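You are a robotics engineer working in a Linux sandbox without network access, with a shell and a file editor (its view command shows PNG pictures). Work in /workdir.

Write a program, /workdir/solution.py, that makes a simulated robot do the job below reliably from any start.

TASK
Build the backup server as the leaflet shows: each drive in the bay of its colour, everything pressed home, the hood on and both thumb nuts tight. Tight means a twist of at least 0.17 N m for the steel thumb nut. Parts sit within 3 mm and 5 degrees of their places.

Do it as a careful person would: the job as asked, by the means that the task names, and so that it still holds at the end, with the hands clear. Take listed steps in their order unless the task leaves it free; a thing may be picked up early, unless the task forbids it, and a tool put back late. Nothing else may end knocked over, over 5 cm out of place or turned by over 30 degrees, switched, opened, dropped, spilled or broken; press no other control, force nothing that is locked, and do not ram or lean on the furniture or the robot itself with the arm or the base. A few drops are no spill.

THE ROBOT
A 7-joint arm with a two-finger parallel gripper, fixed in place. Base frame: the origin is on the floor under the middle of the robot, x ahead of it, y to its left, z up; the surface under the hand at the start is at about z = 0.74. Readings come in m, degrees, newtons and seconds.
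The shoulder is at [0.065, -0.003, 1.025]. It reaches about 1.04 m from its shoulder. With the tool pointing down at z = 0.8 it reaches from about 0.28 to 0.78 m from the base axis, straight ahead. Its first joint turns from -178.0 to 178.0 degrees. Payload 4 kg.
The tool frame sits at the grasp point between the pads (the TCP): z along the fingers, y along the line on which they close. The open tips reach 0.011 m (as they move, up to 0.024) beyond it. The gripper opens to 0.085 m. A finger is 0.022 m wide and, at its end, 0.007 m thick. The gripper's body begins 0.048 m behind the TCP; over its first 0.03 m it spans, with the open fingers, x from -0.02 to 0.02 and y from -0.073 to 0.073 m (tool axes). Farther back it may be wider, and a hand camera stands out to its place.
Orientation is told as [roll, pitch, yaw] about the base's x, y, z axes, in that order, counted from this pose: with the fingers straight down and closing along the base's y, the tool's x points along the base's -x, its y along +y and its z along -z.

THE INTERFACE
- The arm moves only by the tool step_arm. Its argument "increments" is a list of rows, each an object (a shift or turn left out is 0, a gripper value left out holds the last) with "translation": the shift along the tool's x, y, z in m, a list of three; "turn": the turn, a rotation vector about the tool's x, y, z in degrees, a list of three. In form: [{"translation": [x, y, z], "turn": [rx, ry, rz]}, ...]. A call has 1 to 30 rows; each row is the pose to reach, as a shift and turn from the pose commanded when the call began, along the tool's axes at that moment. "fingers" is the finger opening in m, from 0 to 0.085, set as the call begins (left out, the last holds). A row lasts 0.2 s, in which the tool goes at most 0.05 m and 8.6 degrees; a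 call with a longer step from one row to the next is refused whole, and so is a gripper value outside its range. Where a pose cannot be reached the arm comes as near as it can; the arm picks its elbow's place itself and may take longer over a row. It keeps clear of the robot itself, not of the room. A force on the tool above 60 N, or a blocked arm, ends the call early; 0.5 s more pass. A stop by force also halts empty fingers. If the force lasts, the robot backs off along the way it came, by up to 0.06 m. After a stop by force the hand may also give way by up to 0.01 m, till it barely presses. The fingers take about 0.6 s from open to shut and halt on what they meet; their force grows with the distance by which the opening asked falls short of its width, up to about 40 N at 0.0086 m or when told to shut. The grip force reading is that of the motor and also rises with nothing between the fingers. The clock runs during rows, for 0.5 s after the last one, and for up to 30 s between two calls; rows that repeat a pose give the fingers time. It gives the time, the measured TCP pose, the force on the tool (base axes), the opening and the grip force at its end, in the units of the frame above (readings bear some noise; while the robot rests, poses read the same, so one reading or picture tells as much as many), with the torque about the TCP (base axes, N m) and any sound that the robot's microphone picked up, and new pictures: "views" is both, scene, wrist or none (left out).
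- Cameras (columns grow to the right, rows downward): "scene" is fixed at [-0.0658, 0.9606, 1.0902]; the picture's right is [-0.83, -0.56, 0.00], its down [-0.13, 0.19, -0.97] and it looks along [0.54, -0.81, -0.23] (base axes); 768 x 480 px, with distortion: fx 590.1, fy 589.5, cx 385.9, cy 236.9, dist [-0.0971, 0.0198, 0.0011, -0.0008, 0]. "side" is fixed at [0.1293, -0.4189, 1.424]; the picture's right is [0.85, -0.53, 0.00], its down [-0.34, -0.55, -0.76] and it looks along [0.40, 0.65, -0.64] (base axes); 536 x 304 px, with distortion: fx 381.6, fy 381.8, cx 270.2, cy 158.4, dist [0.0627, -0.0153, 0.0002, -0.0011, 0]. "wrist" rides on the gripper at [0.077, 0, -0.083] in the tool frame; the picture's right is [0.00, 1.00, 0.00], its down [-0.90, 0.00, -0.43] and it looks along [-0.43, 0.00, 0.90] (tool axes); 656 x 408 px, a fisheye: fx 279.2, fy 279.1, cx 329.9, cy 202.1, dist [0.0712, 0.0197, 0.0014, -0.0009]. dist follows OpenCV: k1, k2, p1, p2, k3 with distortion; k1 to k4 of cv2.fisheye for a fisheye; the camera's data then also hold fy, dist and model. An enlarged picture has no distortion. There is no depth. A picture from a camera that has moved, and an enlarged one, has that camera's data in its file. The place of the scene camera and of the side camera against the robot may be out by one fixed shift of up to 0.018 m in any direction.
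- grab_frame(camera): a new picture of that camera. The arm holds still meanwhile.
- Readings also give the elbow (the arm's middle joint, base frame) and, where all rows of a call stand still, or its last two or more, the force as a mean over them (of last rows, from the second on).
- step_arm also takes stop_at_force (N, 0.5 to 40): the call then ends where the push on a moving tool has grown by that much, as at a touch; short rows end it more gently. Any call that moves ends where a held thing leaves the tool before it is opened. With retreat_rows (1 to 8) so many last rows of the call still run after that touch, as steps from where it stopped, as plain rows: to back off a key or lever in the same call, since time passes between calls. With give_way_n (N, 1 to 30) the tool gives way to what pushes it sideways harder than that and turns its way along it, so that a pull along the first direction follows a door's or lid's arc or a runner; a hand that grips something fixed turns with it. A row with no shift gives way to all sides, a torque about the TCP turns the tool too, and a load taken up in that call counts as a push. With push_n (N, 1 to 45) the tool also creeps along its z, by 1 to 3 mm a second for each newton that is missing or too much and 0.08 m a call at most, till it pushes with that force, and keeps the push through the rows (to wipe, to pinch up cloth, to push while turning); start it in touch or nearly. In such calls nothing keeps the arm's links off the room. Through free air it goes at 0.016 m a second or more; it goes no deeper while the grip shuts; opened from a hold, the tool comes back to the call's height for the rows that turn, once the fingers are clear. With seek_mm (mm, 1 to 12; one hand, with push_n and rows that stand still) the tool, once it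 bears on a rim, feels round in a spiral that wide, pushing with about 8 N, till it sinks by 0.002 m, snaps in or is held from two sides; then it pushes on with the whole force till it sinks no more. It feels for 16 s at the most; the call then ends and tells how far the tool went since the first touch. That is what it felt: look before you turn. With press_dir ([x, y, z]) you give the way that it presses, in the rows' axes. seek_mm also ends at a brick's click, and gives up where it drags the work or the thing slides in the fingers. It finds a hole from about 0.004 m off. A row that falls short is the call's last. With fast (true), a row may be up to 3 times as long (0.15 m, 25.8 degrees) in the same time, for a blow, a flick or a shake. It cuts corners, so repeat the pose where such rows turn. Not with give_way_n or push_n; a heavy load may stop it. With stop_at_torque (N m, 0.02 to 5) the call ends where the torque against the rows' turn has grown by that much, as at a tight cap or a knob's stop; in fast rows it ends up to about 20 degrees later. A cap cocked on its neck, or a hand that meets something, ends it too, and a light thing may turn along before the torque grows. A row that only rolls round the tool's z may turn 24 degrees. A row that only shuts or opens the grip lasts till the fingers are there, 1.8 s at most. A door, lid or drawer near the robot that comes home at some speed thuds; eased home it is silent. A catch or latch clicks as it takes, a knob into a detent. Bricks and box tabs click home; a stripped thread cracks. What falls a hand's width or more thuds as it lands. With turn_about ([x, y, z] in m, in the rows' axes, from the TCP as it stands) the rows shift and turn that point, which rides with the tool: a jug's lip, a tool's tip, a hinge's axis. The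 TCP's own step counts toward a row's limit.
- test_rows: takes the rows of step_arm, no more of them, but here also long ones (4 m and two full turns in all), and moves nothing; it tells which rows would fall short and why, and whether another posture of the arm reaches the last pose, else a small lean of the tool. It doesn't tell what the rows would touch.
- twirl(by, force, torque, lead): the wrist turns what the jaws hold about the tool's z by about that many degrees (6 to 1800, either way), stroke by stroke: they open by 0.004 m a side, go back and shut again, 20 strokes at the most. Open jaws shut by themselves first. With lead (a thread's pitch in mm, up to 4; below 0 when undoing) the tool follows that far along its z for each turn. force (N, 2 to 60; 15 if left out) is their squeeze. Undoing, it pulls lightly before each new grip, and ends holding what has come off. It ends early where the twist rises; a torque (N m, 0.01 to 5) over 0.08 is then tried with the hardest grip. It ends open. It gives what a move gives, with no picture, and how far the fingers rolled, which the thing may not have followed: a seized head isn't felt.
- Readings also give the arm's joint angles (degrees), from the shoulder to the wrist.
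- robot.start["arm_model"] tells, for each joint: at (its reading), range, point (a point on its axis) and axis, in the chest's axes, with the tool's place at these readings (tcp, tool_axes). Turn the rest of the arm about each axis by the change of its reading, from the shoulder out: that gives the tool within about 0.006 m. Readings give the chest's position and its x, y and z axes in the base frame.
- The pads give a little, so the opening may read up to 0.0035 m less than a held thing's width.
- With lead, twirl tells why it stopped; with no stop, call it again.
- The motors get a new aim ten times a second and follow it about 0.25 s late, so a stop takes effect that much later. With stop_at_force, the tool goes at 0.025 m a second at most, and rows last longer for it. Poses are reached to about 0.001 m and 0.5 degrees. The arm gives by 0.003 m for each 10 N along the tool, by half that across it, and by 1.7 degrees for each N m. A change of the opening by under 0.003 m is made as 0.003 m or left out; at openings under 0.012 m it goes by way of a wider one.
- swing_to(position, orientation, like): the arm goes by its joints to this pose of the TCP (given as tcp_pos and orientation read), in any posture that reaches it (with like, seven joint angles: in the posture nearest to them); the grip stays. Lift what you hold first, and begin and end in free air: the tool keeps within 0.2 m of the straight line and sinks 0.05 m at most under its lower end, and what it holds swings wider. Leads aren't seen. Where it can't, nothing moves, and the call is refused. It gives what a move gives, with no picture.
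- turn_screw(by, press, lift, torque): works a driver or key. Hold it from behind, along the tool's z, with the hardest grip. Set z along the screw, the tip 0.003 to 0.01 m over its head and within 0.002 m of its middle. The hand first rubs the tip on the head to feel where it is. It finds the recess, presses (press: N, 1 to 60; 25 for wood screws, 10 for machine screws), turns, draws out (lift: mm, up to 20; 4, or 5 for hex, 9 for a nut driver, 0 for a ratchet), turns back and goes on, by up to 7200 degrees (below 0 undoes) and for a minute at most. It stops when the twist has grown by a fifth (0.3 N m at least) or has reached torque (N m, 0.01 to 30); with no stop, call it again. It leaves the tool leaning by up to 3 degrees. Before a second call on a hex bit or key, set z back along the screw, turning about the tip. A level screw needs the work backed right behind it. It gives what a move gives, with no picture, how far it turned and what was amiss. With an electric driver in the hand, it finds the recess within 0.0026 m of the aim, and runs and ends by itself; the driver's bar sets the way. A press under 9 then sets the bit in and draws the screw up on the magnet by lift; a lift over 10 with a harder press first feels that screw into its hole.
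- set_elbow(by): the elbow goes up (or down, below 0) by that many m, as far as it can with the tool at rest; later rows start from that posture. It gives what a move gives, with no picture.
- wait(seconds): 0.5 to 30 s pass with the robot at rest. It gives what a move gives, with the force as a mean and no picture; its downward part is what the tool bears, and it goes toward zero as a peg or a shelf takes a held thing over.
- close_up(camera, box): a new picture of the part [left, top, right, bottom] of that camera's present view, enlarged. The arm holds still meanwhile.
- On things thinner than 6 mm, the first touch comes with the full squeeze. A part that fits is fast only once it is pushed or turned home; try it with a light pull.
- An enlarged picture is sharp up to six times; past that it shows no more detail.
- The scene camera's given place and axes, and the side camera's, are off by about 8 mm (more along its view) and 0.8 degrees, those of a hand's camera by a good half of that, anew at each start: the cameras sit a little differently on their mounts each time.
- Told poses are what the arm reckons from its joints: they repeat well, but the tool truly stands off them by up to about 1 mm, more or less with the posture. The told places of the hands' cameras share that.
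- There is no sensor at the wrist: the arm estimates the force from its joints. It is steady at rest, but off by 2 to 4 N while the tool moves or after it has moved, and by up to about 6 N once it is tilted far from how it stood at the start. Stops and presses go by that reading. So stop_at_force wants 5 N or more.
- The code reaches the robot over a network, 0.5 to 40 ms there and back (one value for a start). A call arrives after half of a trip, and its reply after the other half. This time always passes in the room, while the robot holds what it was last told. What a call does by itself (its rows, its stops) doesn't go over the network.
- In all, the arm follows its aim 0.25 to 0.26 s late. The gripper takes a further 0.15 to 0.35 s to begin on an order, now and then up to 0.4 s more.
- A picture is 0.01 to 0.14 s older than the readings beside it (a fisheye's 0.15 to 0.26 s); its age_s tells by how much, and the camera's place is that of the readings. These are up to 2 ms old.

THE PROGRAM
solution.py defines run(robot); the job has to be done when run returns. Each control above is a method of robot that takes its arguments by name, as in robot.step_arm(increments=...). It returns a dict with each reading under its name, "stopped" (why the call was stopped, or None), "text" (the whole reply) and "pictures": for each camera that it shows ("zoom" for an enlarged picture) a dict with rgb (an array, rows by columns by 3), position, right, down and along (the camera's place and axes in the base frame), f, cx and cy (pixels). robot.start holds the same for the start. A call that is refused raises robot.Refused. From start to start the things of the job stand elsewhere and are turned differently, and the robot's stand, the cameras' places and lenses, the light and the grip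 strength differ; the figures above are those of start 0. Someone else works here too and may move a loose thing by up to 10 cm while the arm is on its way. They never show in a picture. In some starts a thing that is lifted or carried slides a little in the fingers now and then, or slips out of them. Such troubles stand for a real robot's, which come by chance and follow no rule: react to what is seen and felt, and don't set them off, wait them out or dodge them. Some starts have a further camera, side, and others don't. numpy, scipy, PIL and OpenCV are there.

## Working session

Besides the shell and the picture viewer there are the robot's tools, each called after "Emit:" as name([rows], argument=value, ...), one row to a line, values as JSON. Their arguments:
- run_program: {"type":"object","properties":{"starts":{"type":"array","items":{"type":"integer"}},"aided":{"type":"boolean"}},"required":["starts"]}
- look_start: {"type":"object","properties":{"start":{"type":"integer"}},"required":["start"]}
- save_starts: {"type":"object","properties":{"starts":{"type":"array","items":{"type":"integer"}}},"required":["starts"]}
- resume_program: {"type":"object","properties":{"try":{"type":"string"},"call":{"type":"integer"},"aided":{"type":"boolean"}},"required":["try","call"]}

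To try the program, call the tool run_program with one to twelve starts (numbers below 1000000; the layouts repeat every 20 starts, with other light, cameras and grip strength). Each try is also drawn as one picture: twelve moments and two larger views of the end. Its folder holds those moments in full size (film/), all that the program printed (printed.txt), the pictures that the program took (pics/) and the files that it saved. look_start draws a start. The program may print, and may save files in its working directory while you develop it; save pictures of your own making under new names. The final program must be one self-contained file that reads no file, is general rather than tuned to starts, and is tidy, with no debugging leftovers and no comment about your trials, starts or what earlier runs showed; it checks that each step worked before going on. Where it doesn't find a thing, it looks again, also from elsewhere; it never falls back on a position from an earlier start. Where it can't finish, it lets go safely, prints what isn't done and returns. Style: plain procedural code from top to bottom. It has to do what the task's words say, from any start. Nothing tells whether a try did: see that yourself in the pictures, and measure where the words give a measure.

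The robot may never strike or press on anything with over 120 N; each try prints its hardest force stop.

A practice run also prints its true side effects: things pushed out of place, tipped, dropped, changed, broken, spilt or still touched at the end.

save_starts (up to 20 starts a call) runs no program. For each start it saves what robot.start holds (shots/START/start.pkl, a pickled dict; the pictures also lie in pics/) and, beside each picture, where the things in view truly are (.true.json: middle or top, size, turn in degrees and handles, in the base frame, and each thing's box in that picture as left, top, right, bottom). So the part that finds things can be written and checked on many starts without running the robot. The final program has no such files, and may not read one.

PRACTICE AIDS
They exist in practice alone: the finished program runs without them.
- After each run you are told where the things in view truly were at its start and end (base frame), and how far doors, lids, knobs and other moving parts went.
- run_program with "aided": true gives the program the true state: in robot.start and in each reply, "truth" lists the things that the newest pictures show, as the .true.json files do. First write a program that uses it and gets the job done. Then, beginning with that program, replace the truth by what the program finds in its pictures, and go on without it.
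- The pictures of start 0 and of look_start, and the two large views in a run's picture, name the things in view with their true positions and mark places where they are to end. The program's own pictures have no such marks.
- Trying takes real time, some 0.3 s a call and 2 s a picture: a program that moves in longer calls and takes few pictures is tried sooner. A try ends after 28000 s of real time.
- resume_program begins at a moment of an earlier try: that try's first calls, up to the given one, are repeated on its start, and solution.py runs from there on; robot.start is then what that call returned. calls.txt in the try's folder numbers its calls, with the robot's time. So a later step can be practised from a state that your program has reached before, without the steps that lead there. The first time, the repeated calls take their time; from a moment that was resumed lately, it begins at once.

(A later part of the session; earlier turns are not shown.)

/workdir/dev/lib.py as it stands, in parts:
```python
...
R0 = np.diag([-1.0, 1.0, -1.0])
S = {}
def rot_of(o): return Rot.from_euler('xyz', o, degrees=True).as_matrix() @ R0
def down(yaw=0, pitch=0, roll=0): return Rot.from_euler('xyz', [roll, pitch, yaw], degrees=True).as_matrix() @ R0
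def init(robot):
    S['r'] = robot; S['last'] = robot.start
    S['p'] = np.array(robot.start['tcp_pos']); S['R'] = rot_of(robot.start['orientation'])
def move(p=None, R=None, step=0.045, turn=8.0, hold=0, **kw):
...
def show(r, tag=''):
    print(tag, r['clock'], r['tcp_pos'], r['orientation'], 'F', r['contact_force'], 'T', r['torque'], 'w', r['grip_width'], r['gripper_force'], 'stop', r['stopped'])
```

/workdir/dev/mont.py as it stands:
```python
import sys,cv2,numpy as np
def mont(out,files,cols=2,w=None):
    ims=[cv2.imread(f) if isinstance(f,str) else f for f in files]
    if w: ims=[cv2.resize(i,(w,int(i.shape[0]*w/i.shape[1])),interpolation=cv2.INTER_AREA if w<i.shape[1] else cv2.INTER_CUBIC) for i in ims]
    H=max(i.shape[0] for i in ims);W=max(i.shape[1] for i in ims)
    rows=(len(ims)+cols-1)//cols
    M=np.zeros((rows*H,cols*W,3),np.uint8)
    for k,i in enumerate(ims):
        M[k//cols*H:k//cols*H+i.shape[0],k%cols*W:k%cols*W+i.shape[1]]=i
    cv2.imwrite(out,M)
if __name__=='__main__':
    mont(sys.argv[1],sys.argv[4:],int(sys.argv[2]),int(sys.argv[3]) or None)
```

View /workdir/v/a.png

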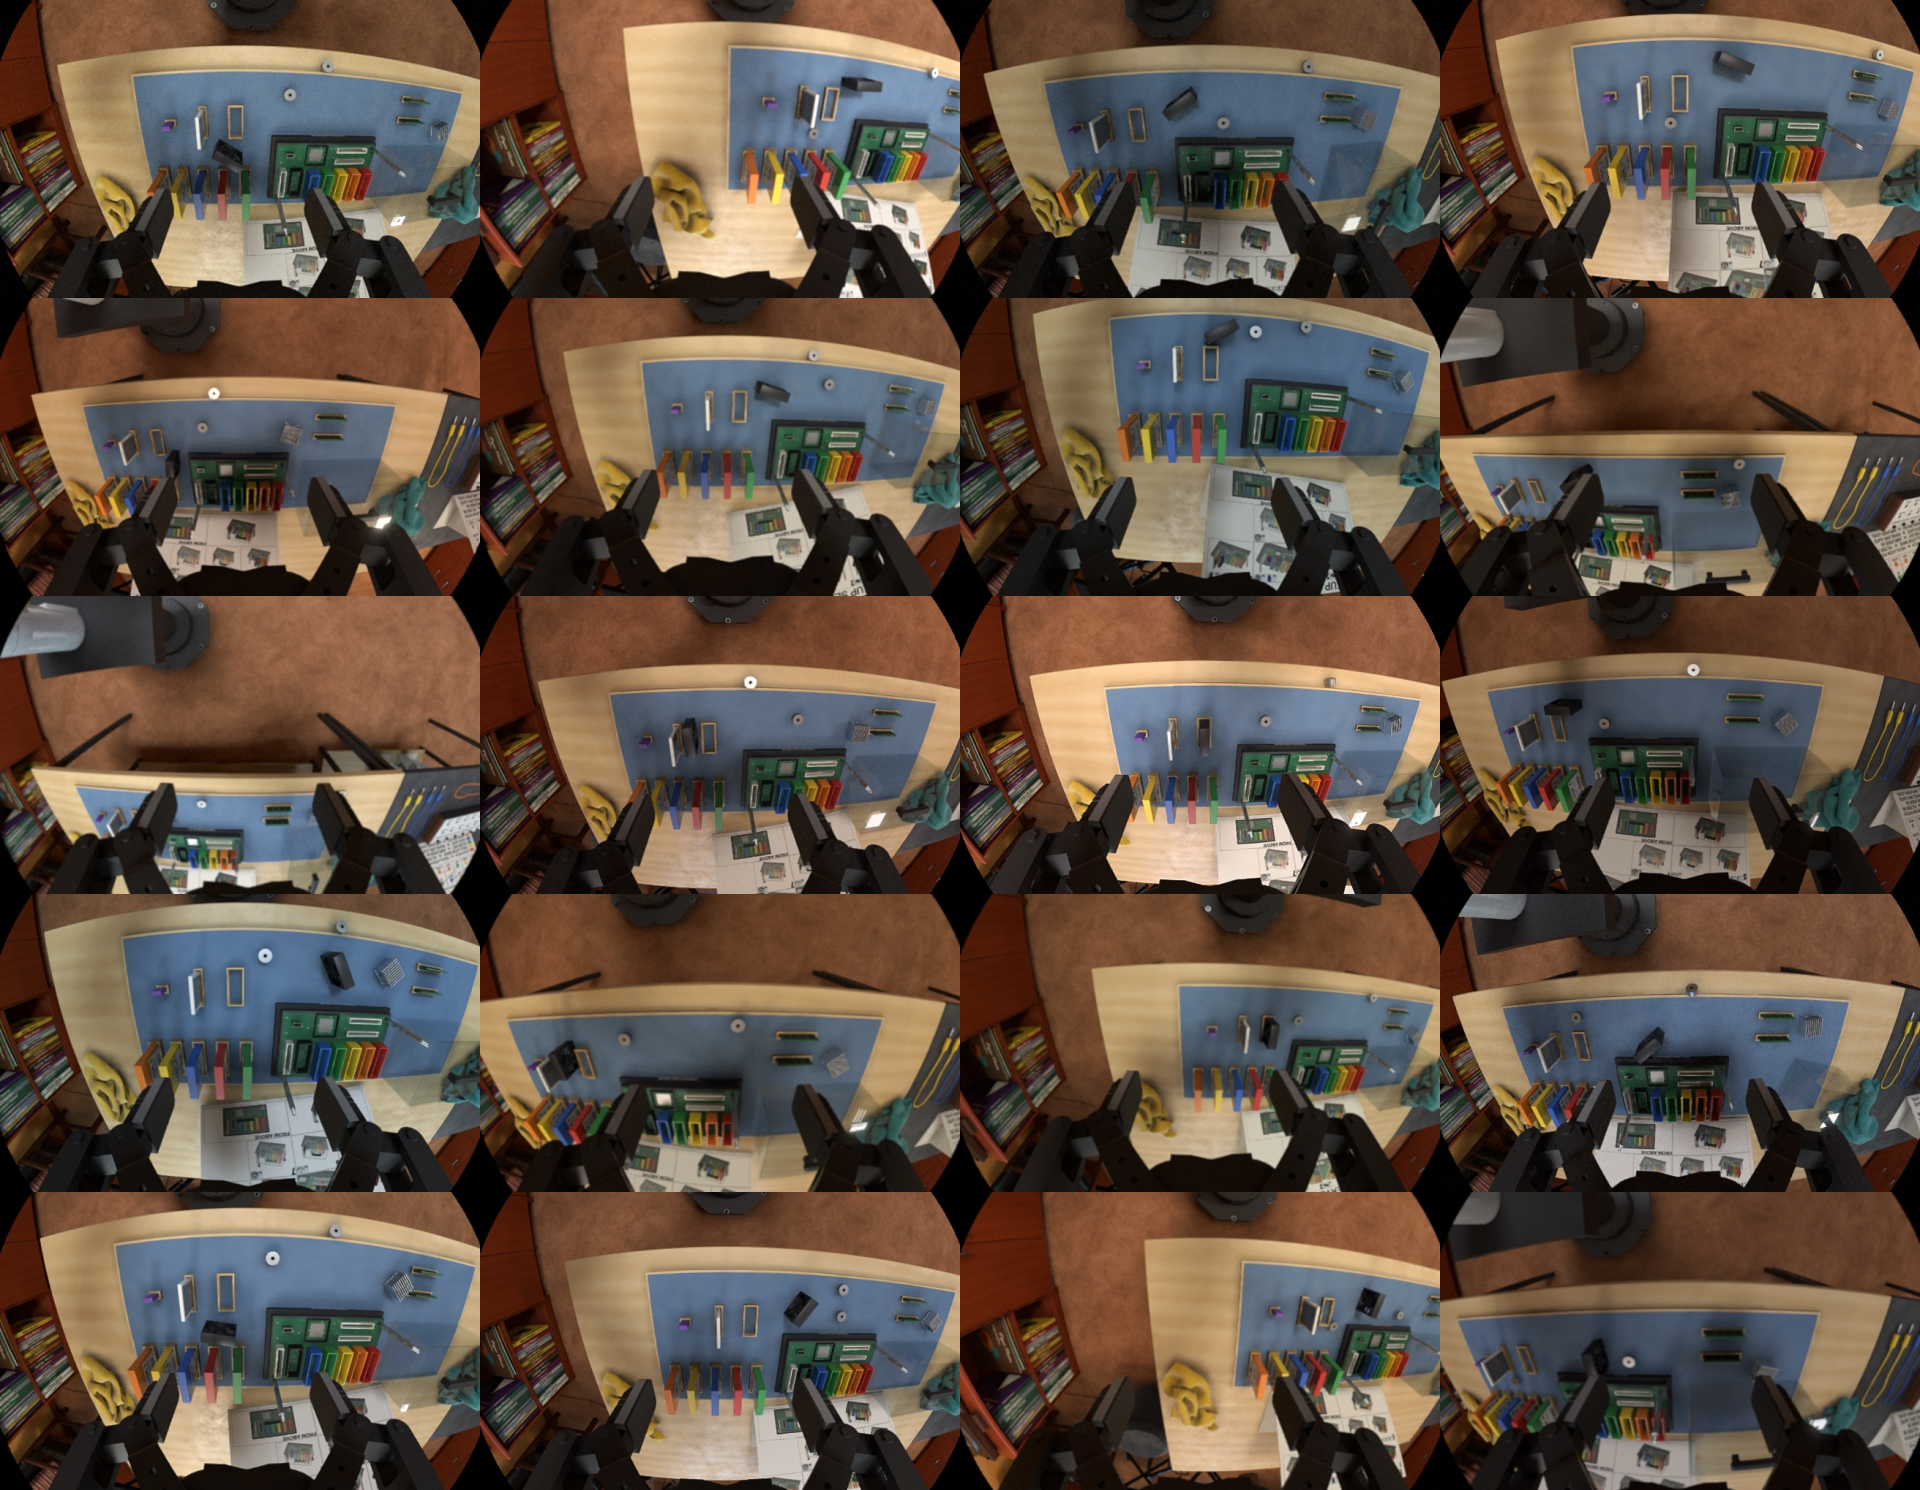

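View /workdir/runs/005_start16/pics/000_wrist.png

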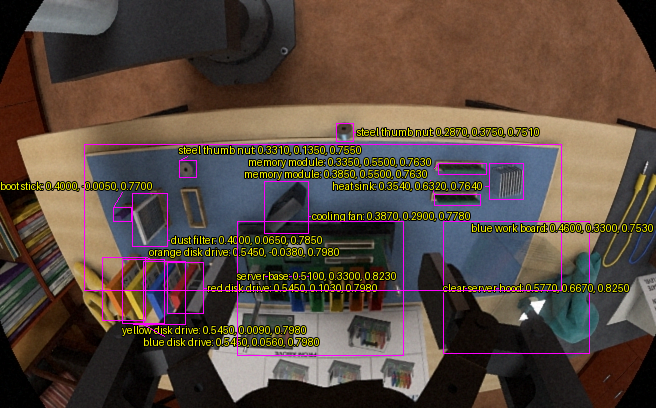

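```bash
cd /workdir; python3 - <<'E'
import pickle,numpy as np
for s in range(20):
    d=pickle.load(open(f'shots/{s}/start.pkl','rb'))
    w=d['pictures']['wrist']
    R=np.array(d['arm_model']['tool_axes']).T
    print(s,w['rgb'].shape,w['f'],w['cx'],w['cy'],w['dist'],np.round(R.T@(w['position']-d['tcp_pos']),4),np.round(R.T@w['along'],4),np.round(R.T@w['right'],4), d['pictures']['scene']['rgb'].shape, d['grip_width'])
E
```

```text
0 (408, 656, 3) 279.2 329.9 202.1 [ 0.0712  0.0197  0.0014 -0.0009] [ 0.0769  0.0001 -0.0828] [-0.4299 -0.0014  0.9029] [-5.0e-04  1.0e+00  1.4e-03] (480, 768, 3) 0.0853
1 (408, 656, 3) 279.2 329.9 202.1 [ 0.0712  0.0197  0.0014 -0.0009] [ 0.0769 -0.0002 -0.083 ] [-4.290e-01 -3.000e-04  9.034e-01] [4.e-04 1.e+00 6.e-04] (480, 768, 3) 0.0851
2 (408, 656, 3) 279.2 329.9 202.1 [ 0.0712  0.0197  0.0014 -0.0009] [ 0.0768 -0.     -0.0828] [-4.306e-01 -1.000e-04  9.024e-01] [-4.e-04  1.e+00 -0.e+00] (480, 768, 3) 0.0853
3 (408, 656, 3) 279.2 329.9 202.1 [ 0.0712  0.0197  0.0014 -0.0009] [ 0.077   0.     -0.0831] [-4.302e-01  2.000e-04  9.028e-01] [8.e-04 1.e+00 1.e-04] (480, 768, 3) 0.0851
4 (408, 656, 3) 279.2 329.9 202.1 [ 0.0712  0.0197  0.0014 -0.0009] [ 0.0765  0.0001 -0.0825] [-0.431  -0.0014  0.9024] [-1.6e-03  1.0e+00  8.0e-04] (480, 768, 3) 0.0853
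5 (408, 656, 3) 279.2 329.9 202.1 [ 0.0712  0.0197  0.0014 -0.0009] [ 0.0767 -0.0001 -0.0827] [-4.300e-01 -7.000e-04  9.029e-01] [-3.e-04  1.e+00  6.e-04] (480, 768, 3) 0.0853
6 (408, 656, 3) 279.2 329.9 202.1 [ 0.0712  0.0197  0.0014 -0.0009] [ 0.0773  0.     -0.0825] [-0.429  -0.0025  0.9033] [-0.0018  1.      0.0017] (480, 768, 3) 0.0853
7 (408, 656, 3) 279.2 329.9 202.1 [ 0.0712  0.0197  0.0014 -0.0009] [ 0.0769  0.0003 -0.0827] [-0.43   -0.0012  0.9028] [-5.e-04  1.e+00  1.e-03] (480, 768, 3) 0.0852
8 (408, 656, 3) 279.2 329.9 202.1 [ 0.0712  0.0197  0.0014 -0.0009] [ 0.077   0.0002 -0.0827] [-4.315e-01 -9.000e-04  9.021e-01] [-8.e-04  1.e+00  6.e-04] (480, 768, 3) 0.0852
9 (408, 656, 3) 279.2 329.9 202.1 [ 0.0712  0.0197  0.0014 -0.0009] [ 0.0767 -0.0002 -0.0831] [-4.318e-01 -1.000e-04  9.021e-01] [1.2e-03 1.0e+00 7.0e-04] (480, 768, 3) 0.0851
10 (408, 656, 3) 279.2 329.9 202.1 [ 0.0712  0.0197  0.0014 -0.0009] [ 0.0772 -0.0001 -0.0827] [-4.301e-01 -1.000e-04  9.028e-01] [-1.6e-03  1.0e+00 -7.0e-04] (480, 768, 3) 0.0852
11 (408, 656, 3) 279.2 329.9 202.1 [ 0.0712  0.0197  0.0014 -0.0009] [ 0.0771  0.0001 -0.0829] [-4.303e-01  6.000e-04  9.027e-01] [-0.0018  1.     -0.0015] (480, 768, 3) 0.0853
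12 (408, 656, 3) 279.2 329.9 202.1 [ 0.0712  0.0197  0.0014 -0.0009] [ 0.0771  0.0002 -0.0828] [-0.4303 -0.001   0.9027] [0.     1.     0.0011] (480, 768, 3) 0.0851
13 (408, 656, 3) 279.2 329.9 202.1 [ 0.0712  0.0197  0.0014 -0.0009] [ 0.077   0.0002 -0.0825] [-0.4312 -0.0015  0.9023] [-1.5e-03  1.0e+00  9.0e-04] (480, 768, 3) 0.0853
14 (408, 656, 3) 279.2 329.9 202.1 [ 0.0712  0.0197  0.0014 -0.0009] [ 0.077   0.     -0.0829] [-0.4311 -0.0022  0.9023] [-0.001  1.     0.002] (480, 768, 3) 0.0851
15 (408, 656, 3) 279.2 329.9 202.1 [ 0.0712  0.0197  0.0014 -0.0009] [ 0.0768 -0.0002 -0.0824] [-4.310e-01 -4.000e-04  9.023e-01] [-2.e-04  1.e+00  4.e-04] (480, 768, 3) 0.0853
16 (408, 656, 3) 279.2 329.9 202.1 [ 0.0712  0.0197  0.0014 -0.0009] [ 0.0765 -0.     -0.0829] [-4.299e-01 -8.000e-04  9.029e-01] [-9.e-04  1.e+00  4.e-04] (480, 768, 3) 0.0852
17 (408, 656, 3) 279.2 329.9 202.1 [ 0.0712  0.0197  0.0014 -0.0009] [ 0.0771  0.0001 -0.0829] [-4.301e-01 -7.000e-04  9.027e-01] [-1.4e-03  1.0e+00  1.0e-04] (480, 768, 3) 0.0853
18 (408, 656, 3) 279.2 329.9 202.1 [ 0.0712  0.0197  0.0014 -0.0009] [ 0.0767  0.0002 -0.0828] [-0.431   0.      0.9024] [-5.e-04  1.e+00 -2.e-04] (480, 768, 3) 0.0852
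19 (408, 656, 3) 279.2 329.9 202.1 [ 0.0712  0.0197  0.0014 -0.0009] [ 0.0769 -0.0002 -0.0829] [-4.297e-01  2.000e-04  9.029e-01] [-0.002   1.     -0.0012] (480, 768, 3) 0.0853
```

```bash
cd /workdir; cat >> dev/lib.py <<'E'
CAM_P=np.array([0.077,0,-0.083]); CAM_A=np.array([-0.43,0,0.9028])
def ori_of(R): return Rot.from_matrix(R@R0.T).as_euler('xyz',degrees=True).tolist()
def sync():
    r=S['last']; S['p']=np.array(r['tcp_pos']); S['R']=rot_of(r['orientation'])
def swing(p,R):
    az=np.degrees(np.arctan2(p[1],p[0]-0.06)); yaw=ori_of(R)[2]
    r=S['r'].swing_to(position=list(map(float,p)),orientation=ori_of(R),like=[float(az),20,0,90,0,70,float((yaw-az)%360-180)])
    S['last']=r; S['p']=np.array(p,float); S['R']=R
    return r
def campose(tgt,dist,R):
    return np.array(tgt)-R@CAM_A*dist-R@CAM_P
def tilt(yaw,lean=0,az=0):
    # tool z leans outward (toward azimuth az) by lean
    a=np.radians(az)
    return Rot.from_rotvec(np.array([np.sin(a),-np.cos(a),0])*lean,degrees=True).as_matrix()@down(yaw)
def zoom(half,c=(330,202)):
    return S['r'].close_up(camera='wrist', box=[c[0]-half,c[1]-half,c[0]+half,c[1]+half])['pictures']['zoom']
E
cat > dev/e1.py <<'E'
def run(robot):
    init(robot)
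    B=np.array([0.51,0.23,0.78])
    out=[]
    r=swing([0.45,0.2,1.08],down(180)); show(r); print(r['text'])
    for yaw,lean,az,d in [(180,25,0,0.3),(180,0,0,0.3),(90,0,0,0.3),(270,0,0,0.3),(90,20,0,0.3),(180,25,45,0.3),(180,45,0,0.3),(225,10,0,0.3),(135,10,0,0.3),(180,25,-45,0.3)]:
        R=tilt(yaw,lean,az)
        if abs(yaw-ori_of(S['R'])[2]%360)>170: move(None,tilt(180))
        r=move(campose(B,d,R),R,hold=1); show(r); print(r['joint angles'])
        out.append((r['tcp_pos'],r['orientation'],zoom(130)))
    pickle.dump(out,open('base.pkl','wb'))
    R=tilt(180); move([0.45,0.2,1.08],R)
    r=robot.close_up(camera='scene',box=[150,0,550,300])
    r=robot.step_arm(increments=[{}],fingers=0.0,views='wrist'); show(r)
    r=robot.close_up(camera='scene',box=[150,0,550,300])
    move(None,tilt(90))
    r=robot.close_up(camera='scene',box=[150,0,550,300])
E
cat dev/lib.py dev/e1.py > solution.py
```

```text
(no output)
```

Emit:
run_program(starts=[0])

```text
start 0: the program ran to its end; ended at 48 s after 29 calls; force stops 0; side effects: none; picture: runs/006_start0/film.png
truly, at the start (base frame, m): cooling fan middle [0.382, 0.218, 0.778], turned -86.0 degrees; dust filter middle [0.4, -0.035, 0.785], turned -90.0 degrees; clear server hood middle [0.53, 0.513, 0.825], turned -90.0 degrees; memory module middle [0.385, 0.45, 0.763], turned -90.0 degrees; memory module middle [0.335, 0.45, 0.763], turned -90.0 degrees; heat sink middle [0.417, 0.537, 0.764], turned -14.0 degrees; boot stick middle [0.4, -0.105, 0.77], turned -90.0 degrees; red disk drive middle [0.545, 0.003, 0.798], turned -90.0 degrees; orange disk drive middle [0.545, -0.138, 0.798], turned -90.0 degrees; yellow disk drive middle [0.545, -0.091, 0.798], turned -90.0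 degrees; green disk drive middle [0.545, 0.05, 0.798], turned -90.0 degrees; blue disk drive middle [0.545, -0.044, 0.798], turned -90.0 degrees; steel thumb nut middle [0.394, 0.276, 0.755], turned -66.0 degrees; steel thumb nut middle [0.462, -0.033, 0.755], turned -135.0 degrees; blue work board middle [0.46, 0.23, 0.753], turned -90.0 degrees; server base middle [0.51, 0.23, 0.823], turned -90.0 degrees
truly, at the end (base frame, m): cooling fan middle [0.382, 0.218, 0.778], turned -86.0 degrees; dust filter middle [0.4, -0.035, 0.785], turned -90.0 degrees; clear server hood middle [0.53, 0.513, 0.825], turned -90.0 degrees; memory module middle [0.385, 0.45, 0.763], turned -90.0 degrees; memory module middle [0.335, 0.45, 0.763], turned -90.0 degrees; heat sink middle [0.417, 0.537, 0.764], turned -14.0 degrees; boot stick middle [0.4, -0.105, 0.77], turned -90.0 degrees; red disk drive middle [0.545, 0.003, 0.798], turned -90.0 degrees; orange disk drive middle [0.545, -0.138, 0.798], turned -90.0 degrees; yellow disk drive middle [0.545, -0.091, 0.798], turned -90.0 degrees; green disk drive middle [0.545, 0.05, 0.798], turned -90.0 degrees; blue disk drive middle [0.545, -0.044, 0.798], turned -90.0 degrees; steel thumb nut middle [0.394, 0.276, 0.755], turned -66.0 degrees; steel thumb nut middle [0.462, -0.033, 0.755], turned -135.0 degrees; server base middle [0.51, 0.23, 0.823], turned -90.0 degrees; blue work board middle [0.46, 0.23, 0.753], turned -90.0 degrees
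 8.0 [0.4498, 0.1998, 1.0801] [-0.2, 0.0, -179.7] F [-1.0, 0.7, 0.1] T [-0.21, -0.09, -0.15] w 0.0853 0.0 stop None
clock: 8.0
tcp_pos: [0.4498, 0.1998, 1.0801]
orientation: [-0.2, 0.0, -179.7]
contact_force: [-1.0, 0.7, 0.1]
torque: [-0.21, -0.09, -0.15]
grip_width: 0.0853
gripper_force: 0.0
joint angles: [27.2, 17.3, 0.6, 79.4, -0.4, 83.2, -26.3]
elbow: [0.1739, 0.053, 1.426]
chest position: [-0.0001, 0.0001, 1.0248]
chest axes: [[1.0, 0.0, 0.0], [0.0, 1.0, 0.0], [0.0, 0.0, 1.0]]
 9.6 [0.4778, 0.23, 0.9723] [0.0, 25.0, -180.0] F [1.2, -1.0, 0.1] T [-0.06, 0.09, 0.13] w 0.0853 0.0 stop None
[41.5, 14.9, 3.8, 109.7, 23.5, 37.7, -54.5]
 11.1 [0.5618, 0.2302, 0.9679] [0.0, 0.0, -179.9] F [-1.6, -1.2, 1.5] T [0.11, -0.19, -0.15] w 0.0853 0.1 stop None
[23.0, 36.5, -2.8, 69.4, 1.7, 74.1, -25.6]
 14.3 [0.5095, 0.1783, 0.9677] [0.2, 0.1, 89.9] F [0.3, -0.5, 0.0] T [0.06, 0.03, -0.18] w 0.0853 0.0 stop None
[33.6, 27.9, 18.9, 85.6, -9.4, 68.3, -103.3]
 20.4 [0.51, 0.2821, 0.9673] [0.0, -0.3, -90.2] F [-0.3, -0.8, 1.7] T [0.0, -0.04, -0.15] w 0.0853 0.1 stop None
[19.0, 35.9, -23.6, 74.0, 14.4, 73.2, 47.0]
 26.4 [0.4456, 0.1783, 0.9568] [-20.0, -0.1, 90.0] F [-0.4, -1.0, -0.4] T [-0.04, 0.13, -0.05] w 0.0853 0.1 stop None
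[52.2, 11.3, 23.7, 116.7, 8.8, 35.7, -126.1]
 29.6 [0.5031, 0.1715, 0.9664] [-18.4, 17.2, 177.2] F [-1.7, -2.7, 1.0] T [0.15, -0.18, 0.0] w 0.0853 0.0 stop None
[-6.1, 16.3, -23.0, 110.9, -11.4, 32.9, -6.4]
 32.8 [0.4136, 0.2299, 0.9494] [0.2, 45.1, -179.7] F [1.0, -2.4, 0.2] T [0.02, 0.21, 0.21] w 0.0853 0.2 stop None
[74.5, 13.6, 17.9, 134.6, 82.2, 33.2, -130.3]
 36.0 [0.5137, 0.2669, 0.9712] [7.1, 6.8, -134.6] F [-1.6, -0.3, -0.3] T [-0.27, -0.26, -0.13] w 0.0853 0.1 stop None
[17.2, 29.8, -26.0, 85.1, 21.6, 61.6, -3.7]
 39.1 [0.513, 0.1934, 0.9715] [-7.3, 7.2, 134.7] F [-0.5, -0.5, 0.3] T [-0.03, 0.0, 0.01] w 0.0853 0.1 stop None
[22.7, 22.5, -4.3, 93.5, 7.5, 55.0, -75.1]
 41.3 [0.5036, 0.2894, 0.9653] [18.5, 17.3, -177.2] F [-0.3, -3.0, 1.2] T [0.34, -0.09, 0.15] w 0.0853 0.0 stop None
[42.0, 34.2, -8.9, 80.3, 31.9, 71.3, -61.5]
 44.8 [0.4502, 0.2003, 1.0803] [0.0, 0.0, -179.9] F [-1.1, -0.4, 0.4] T [-0.08, -0.11, -0.2] w 0.0 32.3 stop None
```

```bash
cd /workdir; ls runs/006_start0/pics/*zoom.png; d=runs/006_start0/pics; python3 - <<'E'
import glob,sys
sys.path.insert(0,'dev')
from mont import mont
f=sorted(glob.glob('runs/006_start0/pics/*zoom.png'))
mont('v/a.png',[f[0],f[2],f[6],f[3]],2)
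mont('v/b.png',f[-3:]+sorted(glob.glob('runs/006_start0/pics/*wrist.png'))[-1:],2)
E
```

```text
runs/006_start0/pics/004_zoom.png
runs/006_start0/pics/006_zoom.png
runs/006_start0/pics/009_zoom.png
runs/006_start0/pics/013_zoom.png
runs/006_start0/pics/017_zoom.png
runs/006_start0/pics/019_zoom.png
runs/006_start0/pics/022_zoom.png
runs/006_start0/pics/024_zoom.png
runs/006_start0/pics/027_zoom.png
runs/006_start0/pics/029_zoom.png
runs/006_start0/pics/031_zoom.png
runs/006_start0/pics/034_zoom.png
runs/006_start0/pics/036_zoom.png
```

View /workdir/v/a.png

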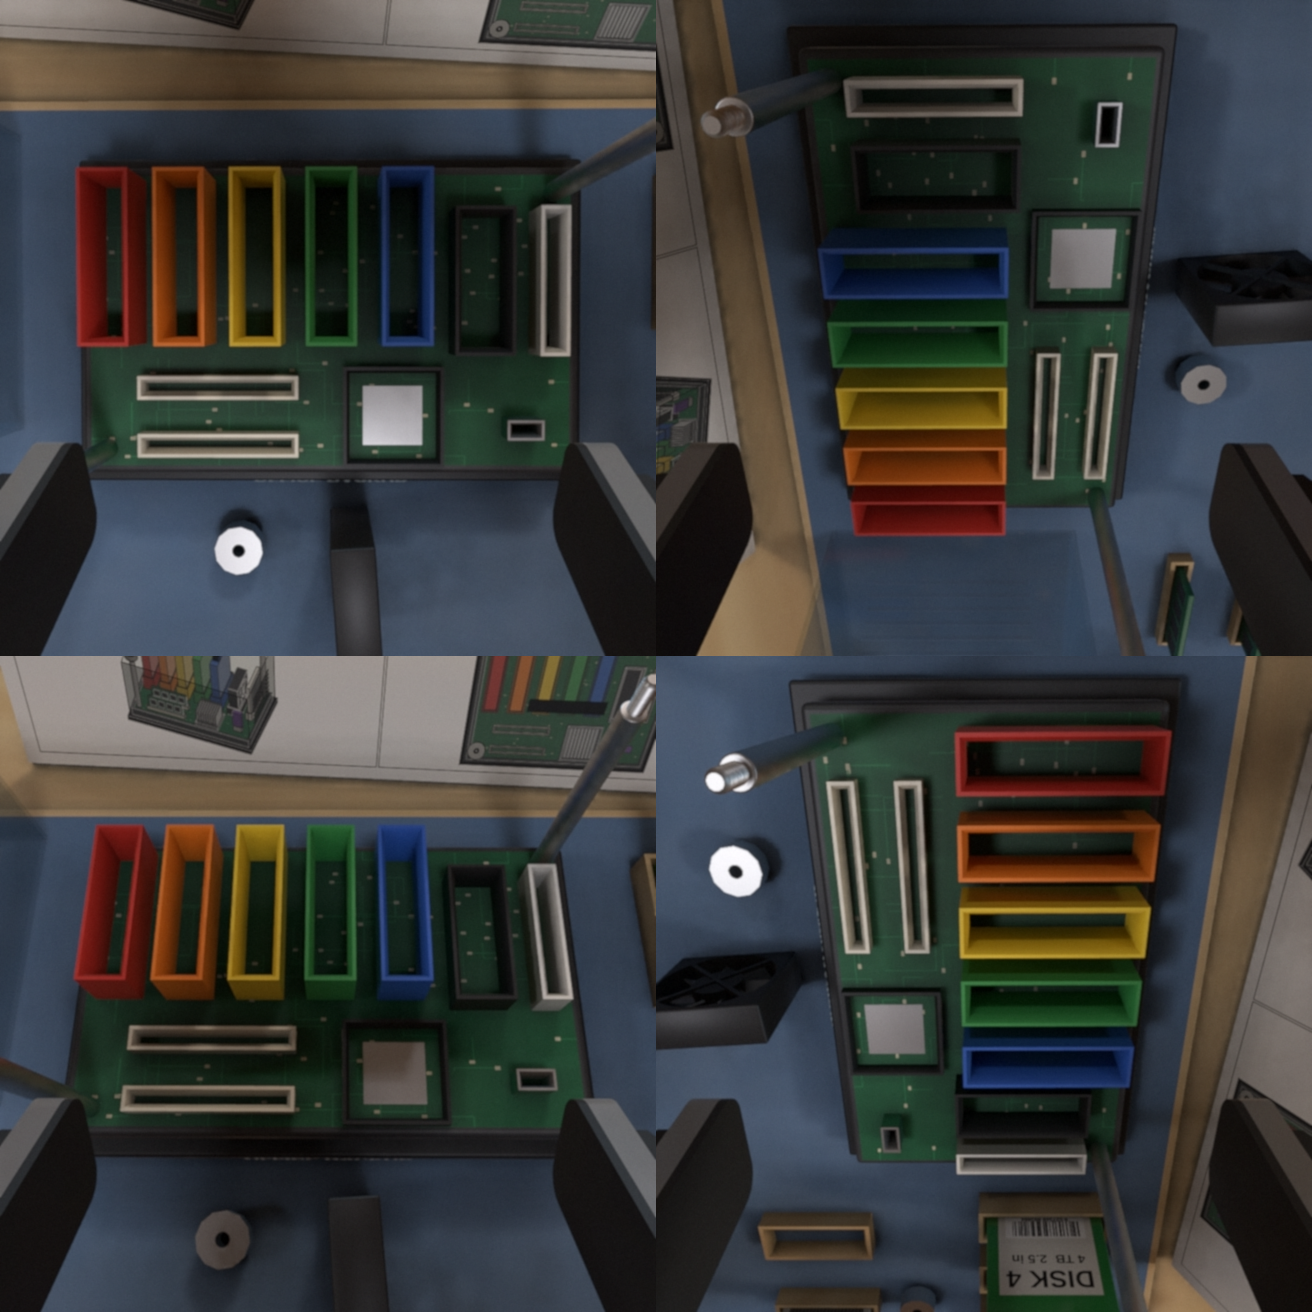

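View /workdir/v/b.png

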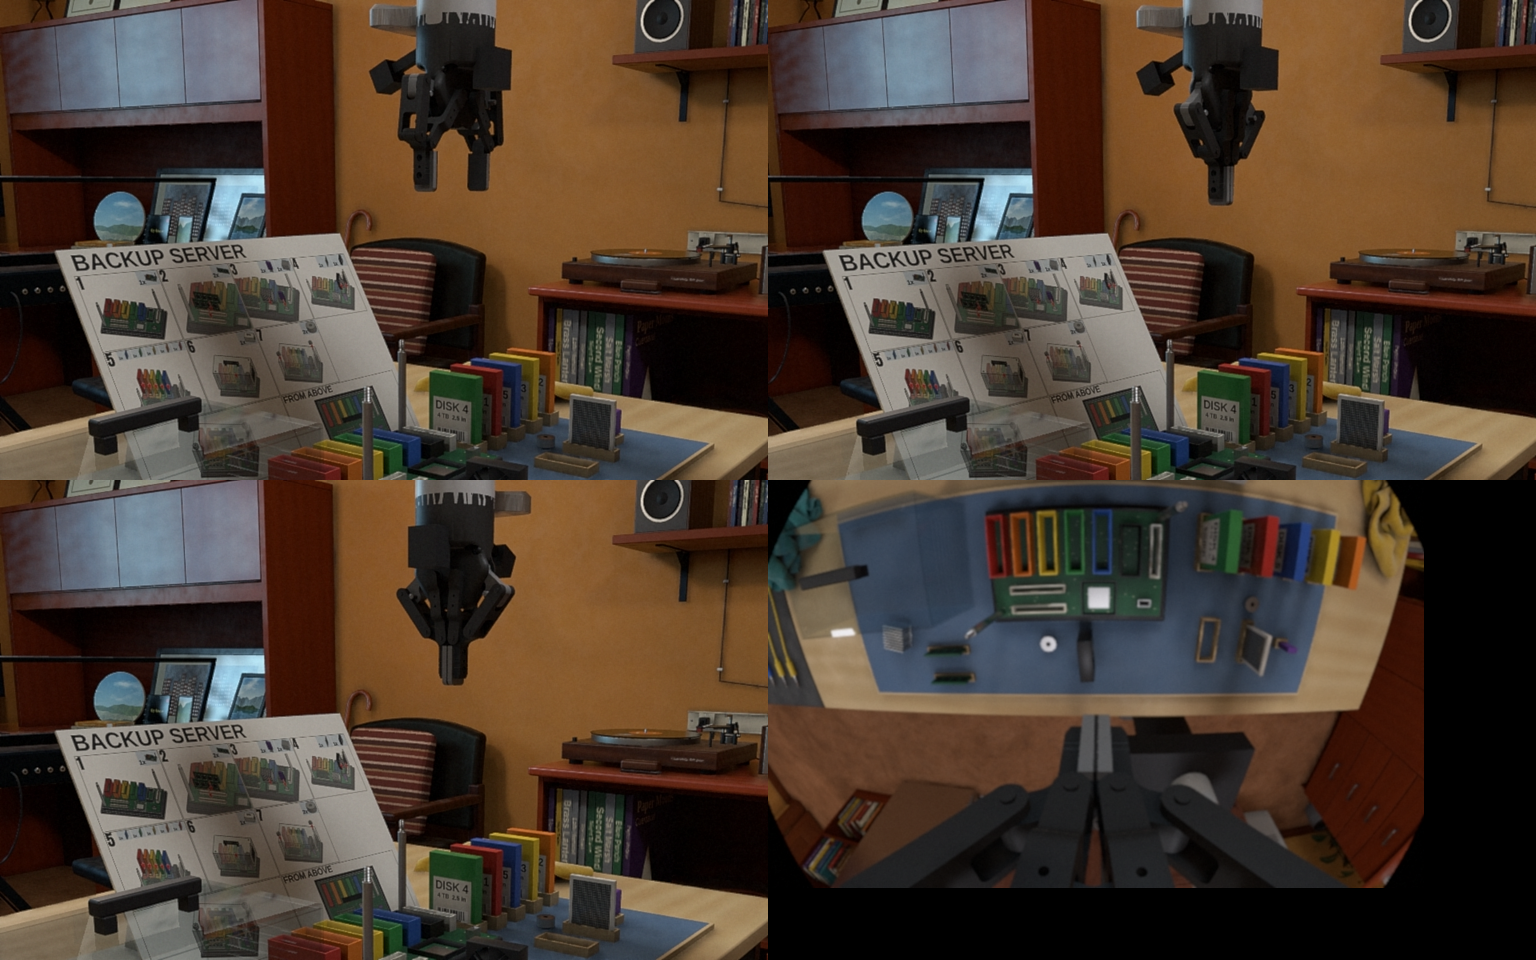

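```bash
cd /workdir; cat > dev/vis.py <<'E'
import numpy as np, cv2, pickle, json, glob
from scipy.spatial.transform import Rotation as Rot
from scipy.optimize import least_squares
def loadpic(f):
    d=json.load(open(f[:-4]+'.json')); d={k:(np.array(v) if isinstance(v,list) else v) for k,v in d.items()}
    d['rgb']=cv2.imread(f)[:,:,::-1].copy(); return d
def campose(pic,cal):
    Rc=np.array([pic['right'],pic['down'],pic['along']]).T
    return pic['position']+Rc@cal[:3], Rc@Rot.from_rotvec(cal[3:6]).as_matrix()
def project(pic,cal,P):
    p,R=campose(pic,cal); q=(np.asarray(P)-p)@R
    return pic['f']*q[...,:2]/q[...,2:]+[pic['cx'],pic['cy']]
def backproject(pic,cal,uv,z):
    p,R=campose(pic,cal); d=R@np.array([(uv[0]-pic['cx'])/pic['f'],(uv[1]-pic['cy'])/pic['f'],1]); return p+d*(z-p[2])/d[2]
def triang(obs,cal):
    A=np.zeros((3,3));b=np.zeros(3)
    for pic,uv in obs:
        p,R=campose(pic,cal); d=R@np.array([(uv[0]-pic['cx'])/pic['f'],(uv[1]-pic['cy'])/pic['f'],1]); d/=np.linalg.norm(d)
        M=np.eye(3)-np.outer(d,d); A+=M; b+=M@p
    return np.linalg.solve(A,b)
def rect(cx,cy,lx,ly,z,n=2):
    c=np.array([[-1,-1],[1,-1],[1,1],[-1,1],[-1,-1]])*[lx/2,ly/2]+[cx,cy]
    E=[]
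    for a,b in zip(c[:-1],c[1:]):
        for k in range(n):
            t0,t1=0.1+0.8*k/n,0.1+0.8*(k+1)/n
            E.append([[*(a+(b-a)*t0),z],[*(a+(b-a)*t1),z]])
    return E
def measure(pic,uv,r):
    if 'img' not in pic: pic['img']=cv2.GaussianBlur(np.sqrt(pic['rgb'].astype(np.float32)+4)*16,(0,0),0.7)
    a,b=uv[:,0],uv[:,1]; t=b-a; L=np.linalg.norm(t,axis=1,keepdims=True); n=np.c_[-t[:,1],t[:,0]]/L
    s=np.linspace(0,1,12); o=np.arange(-r-1,r+1.01,0.5)
    P=a[:,None,None]+t[:,None,None]*s[None,:,None,None]+n[:,None,None]*o[None,None,:,None]
    H,W=pic['img'].shape[:2]
    ok=((P>=1)&(P<[W-2,H-2])).all(axis=(1,2,3))
    Q=P.reshape(-1,len(o),2).astype(np.float32)
    v=cv2.remap(pic['img'],Q,None,cv2.INTER_LINEAR).reshape(len(a),len(s),len(o),3).mean(1)
    g=np.linalg.norm(v[:,2:]-v[:,:-2],axis=2); o=o[1:-1]
    pk=(g[:,1:-1]>=g[:,:-2])&(g[:,1:-1]>g[:,2:])
    sc=g[:,1:-1]*pk*np.exp(-0.5*(o[1:-1]/(0.6*r))**2)
    k=sc.argmax(1)+1; i=np.arange(len(a))
    g0,g1,g2=g[i,k-1],g[i,k],g[i,k+1]
    off=o[k]+0.5*0.5*(g0-g2)/np.minimum(g0-2*g1+g2,-1e-6)
    w=ok*(sc.max(1)>0)*np.clip((g1-2)/8,0,1)
    return (a+b)/2+n*np.clip(off,-r,r)[:,None], w
def linedist(uv,m):
    t=uv[:,1]-uv[:,0]; n=np.c_[-t[:,1],t[:,0]]/np.linalg.norm(t,axis=1,keepdims=True)
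    return ((m-uv[:,0])*n).sum(1)
def draw(pic,uv,sc=2,col=(0,255,255),im=None):
    if im is None: im=cv2.resize(np.clip(pic['rgb'][:,:,::-1]*1.5,0,255).astype(np.uint8),None,fx=sc,fy=sc,interpolation=cv2.INTER_CUBIC)
    for a,b in uv:
        cv2.line(im,tuple(((a+.5)*sc*16-8).astype(int)),tuple(((b+.5)*sc*16-8).astype(int)),col,1,cv2.LINE_AA,4)
    return im
E
cat > dev/m1.py <<'E'
import sys; sys.path.insert(0,'dev')
from vis import *
P=[loadpic(f) for f in sorted(glob.glob('runs/006_start0/pics/*zoom.png'))[:10]]
v=[P[0],P[2],P[6],P[3]]
off=np.array([[0,0],[656,0],[0,656],[656,656]])
pts={
'red far left':[(77,167),(852,535),(95,826),(1171,730)],
'red near left':[(77,346),(1006,535),(75,978),(955,730)],
'blue far right':[(433,167),(820,249),(424,826),(1131,1087)],
'blue near right':[(434,346),(1008,247),(432,978),(963,1088)],
'mem near, near-left':[(137,458),(1106,479),(120,1112),(827,781)],
'mem near, far-right':[(298,432),(1091,353),(295,1086),(871,953)],
'mem far, far-left':[(137,375),(1033,479),(128,1026),(922,781)],
'mem far, near-right':[(298,400),(1061,353),(296,1050),(905,953)],
'filter far right':[(571,205),(845,80),(556,864),(1086,1173)],
'filter near left':[(538,356),(1022,116),(537,996),(957,1155)],
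'usb far left':[(507,420),(1095,147),(516,1069),(899,1127)],
'usb near right':[(544,441),(1122,102),(557,1090),(882,1152)],
'cpu far left':[(362,385),(1050,289),(363,1041),(924,1004)],
'cpu near right':[(423,445),(1116,229),(428,1105),(869,1054)],
'sock far left':[(343,367),(1029,309),(342,1021),(941,990)],
'sock near right':[(443,464),(1140,210),(451,1124),(849,1073)],
'fan far right':[(515,206),(852,146),(504,865),(1089,1141)],
'fan near left':[(454,354),(1017,210),(453,996),(957,1104)],
}
names=list(pts)
def res(x):
    cal=x[:6]; X=x[6:].reshape(-1,3); r=[]
    for k,n in enumerate(names):
        for j in range(4): r+=list(project(v[j],cal,X[k])-(np.array(pts[n][j])-off[j]))
    return np.r_[r,cal[:3]/0.004,cal[3:]/0.008]
X0=np.array([triang([(v[j],np.array(pts[n][j])-off[j]) for j in range(4)],np.zeros(6)) for n in names])
s=least_squares(res,np.r_[np.zeros(6),X0.ravel()],loss='soft_l1')
print(s.x[:6],np.std(s.fun))
for n,X in zip(names,s.x[6:].reshape(-1,3)): print(n,np.round((X-[.51,.23,.748])*1000,1))
print('postA',np.round((triang([(v[3],np.array((715,781))-off[3])]+[(v[3],np.array((715,781))-off[3]+.01)],s.x[:6])-[.51,.23,.748])*1000,1), np.round((backproject(v[3],s.x[:6],np.array((715,781))-off[3],.898)-[.51,.23,.748])*1000,1))
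print('postB',np.round((backproject(v[1],s.x[:6],np.array((712,124))-off[1],.898)-[.51,.23,.748])*1000,1))
E
python3 dev/m1.py
```

```text
[-3.48900315e-05  3.21525080e-03 -6.16747278e-04  3.56826252e-04
 -2.23861365e-03  1.38679988e-03] 1.2563648570591395
red far left [ 68.3 110.5  56.7]
red near left [-10.7 110.6  57. ]
blue far right [ 67.1 -45.8  59. ]
blue near right [-10.6 -46.2  59.1]
mem near, near-left [-64.8  90.5  37. ]
mem near, far-right [-52.7  14.3  36.9]
mem far, far-left [-25.7  90.4  37.1]
mem far, near-right [-37.2  14.1  37.6]
filter far right [  52.5 -109.8   48.7]
filter near left [-15.4 -95.5  48.6]
usb far left [-46.1 -83.3  41.2]
usb near right [ -55.8 -100.5   40.9]
cpu far left [-30.9 -16.4  30.3]
cpu near right [-60.2 -45.5  29.9]
sock far left [-21.8  -7.1  32.8]
sock near right [-69.4 -54.8  33.2]
fan far right [ 51.9 -85.1  49.2]
fan near left [-14.5 -57.9  47.4]
postA [2.000e-01 1.266e+02 3.037e+02] [-63.6 105.8 150. ]
postB [  63.9 -106.5  150. ]
```

```bash
cd /workdir; cat > dev/m2.py <<'E'
import sys; sys.path.insert(0,'dev')
from vis import *
from mont import mont
P=[loadpic(f) for f in sorted(glob.glob('runs/006_start0/pics/*zoom.png'))[:10]]
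B=np.array([.51,.23,.748])
par={'red':[28.5,99.3,78.5,22,58,2.2],'orange':[28.5,65.7,78.5,22,58,2.2],'yellow':[28.5,32.2,78.5,22,58,2.2],'green':[28.5,-1.3,78.5,22,58,2.2],'blue':[28.5,-35,78.5,22,58,2.2],
'memn':[-58.7,52.3,12,76,37,2.2],'memf':[-31.5,52.3,12,76,37,2.2],'filter':[18.5,-102.7,68,14.3,48.6,2.2],'usb':[-51,-92,9.7,17.2,41,1.5],'cpu':[-45.5,-31,29.3,29.3,30,0],'sock':[-45.5,-31,47.6,47.6,33,2.2],'fan':[18.6,-71.5,67,27.5,48,2.2]}
names=list(par)
def edges(X):
    E=[]
    for n,(cx,cy,lx,ly,z,w) in zip(names,X):
        E+=rect(cx,cy,lx,ly,z)
        if n!='cpu': E+=rect(cx,cy,lx-2*w,ly-2*w,z)
    return np.array(E)/1000+B
x=np.r_[-3.5e-05,3.2e-03,-6e-04,3.6e-04,-2.2e-03,1.4e-03,np.array(list(par.values())).ravel(),np.zeros(30)]
N=len(names)*6
for r in [3,2,2,1.5]:
    E=edges(x[6:6+N].reshape(-1,6))
    M=[measure(p,project(p,x[:6],E+x[6+N+3*i:9+N+3*i]/1000),r) for i,p in enumerate(P)]
    def res(x):
        E=edges(x[6:6+N].reshape(-1,6))
        return np.concatenate([linedist(project(p,x[:6],E+x[6+N+3*i:9+N+3*i]/1000),m)*w for i,(p,(m,w)) in enumerate(zip(P,M))]+[x[:3]/.004*.3,x[3:6]/.008*.3,x[6+N:]*.6,x[6:6+N]*1e-5])
    s=least_squares(res,x,loss='cauchy',f_scale=0.4,x_scale='jac',max_nfev=15); x=s.x
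    print(np.round(x[:6]*1000,2),np.median(np.abs(s.fun[s.fun!=0])))
for n,X in zip(names,x[6:6+N].reshape(-1,6)): print(n,np.round(X,2))
print(np.round(x[6+N:].reshape(-1,3),2))
E=edges(x[6:6+N].reshape(-1,6))
cv2.imwrite('v/a.png',draw(P[4],project(P[4],x[:6],E+x[6+N+12:9+N+12]/1000),2))
E
time python3 dev/m2.py
```

```text
[  0.91   0.92  -0.78 -10.83  -5.83   0.17] 0.18149631267278554
[  1.4   -0.11   0.08 -11.52  -6.09   0.32] 0.16316420004855559
[  1.42  -0.15   0.08 -11.67  -6.14   0.29] 0.16029646810082415
[  1.4   -0.15   0.07 -11.66  -6.09   0.3 ] 0.14717162313544424
red [28.48 98.99 78.66 22.84 58.1   1.95]
orange [28.47 65.53 78.75 22.9  58.15  1.99]
yellow [28.47 32.01 78.76 22.89 58.32  2.  ]
green [28.49 -1.47 78.58 22.81 58.38  1.96]
blue [ 28.46 -34.93  78.63  22.85  58.48   2.02]
memn [-58.91  52.34  11.64  76.57  37.76   2.19]
memf [-31.41  52.32  11.73  76.62  37.76   2.2 ]
filter [  18.32 -102.9    68.58   13.8    48.57    2.07]
usb [-50.7  -91.82   9.9   17.57  42.13   1.84]
cpu [-45.65 -30.92  29.09  29.03  30.17  -0.  ]
sock [-44.78 -30.91  46.34  47.96  35.34   1.73]
fan [ 19.33 -71.44  66.32  27.83  48.2    1.89]
[[ 0.04 -0.12  0.04]
 [ 0.13  0.26 -0.17]
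 [-0.25  0.05 -0.37]
 [ 0.21 -0.27  0.18]
 [ 0.04 -0.   -0.2 ]
 [ 0.29  0.03  0.13]
 [ 0.02  0.06  0.07]
 [-0.4  -0.15 -0.38]
 [ 0.02 -0.17  0.24]
 [-0.17  0.4   0.44]]
real	0m9.016s
user	0m14.017s
sys	0m0.120s
```

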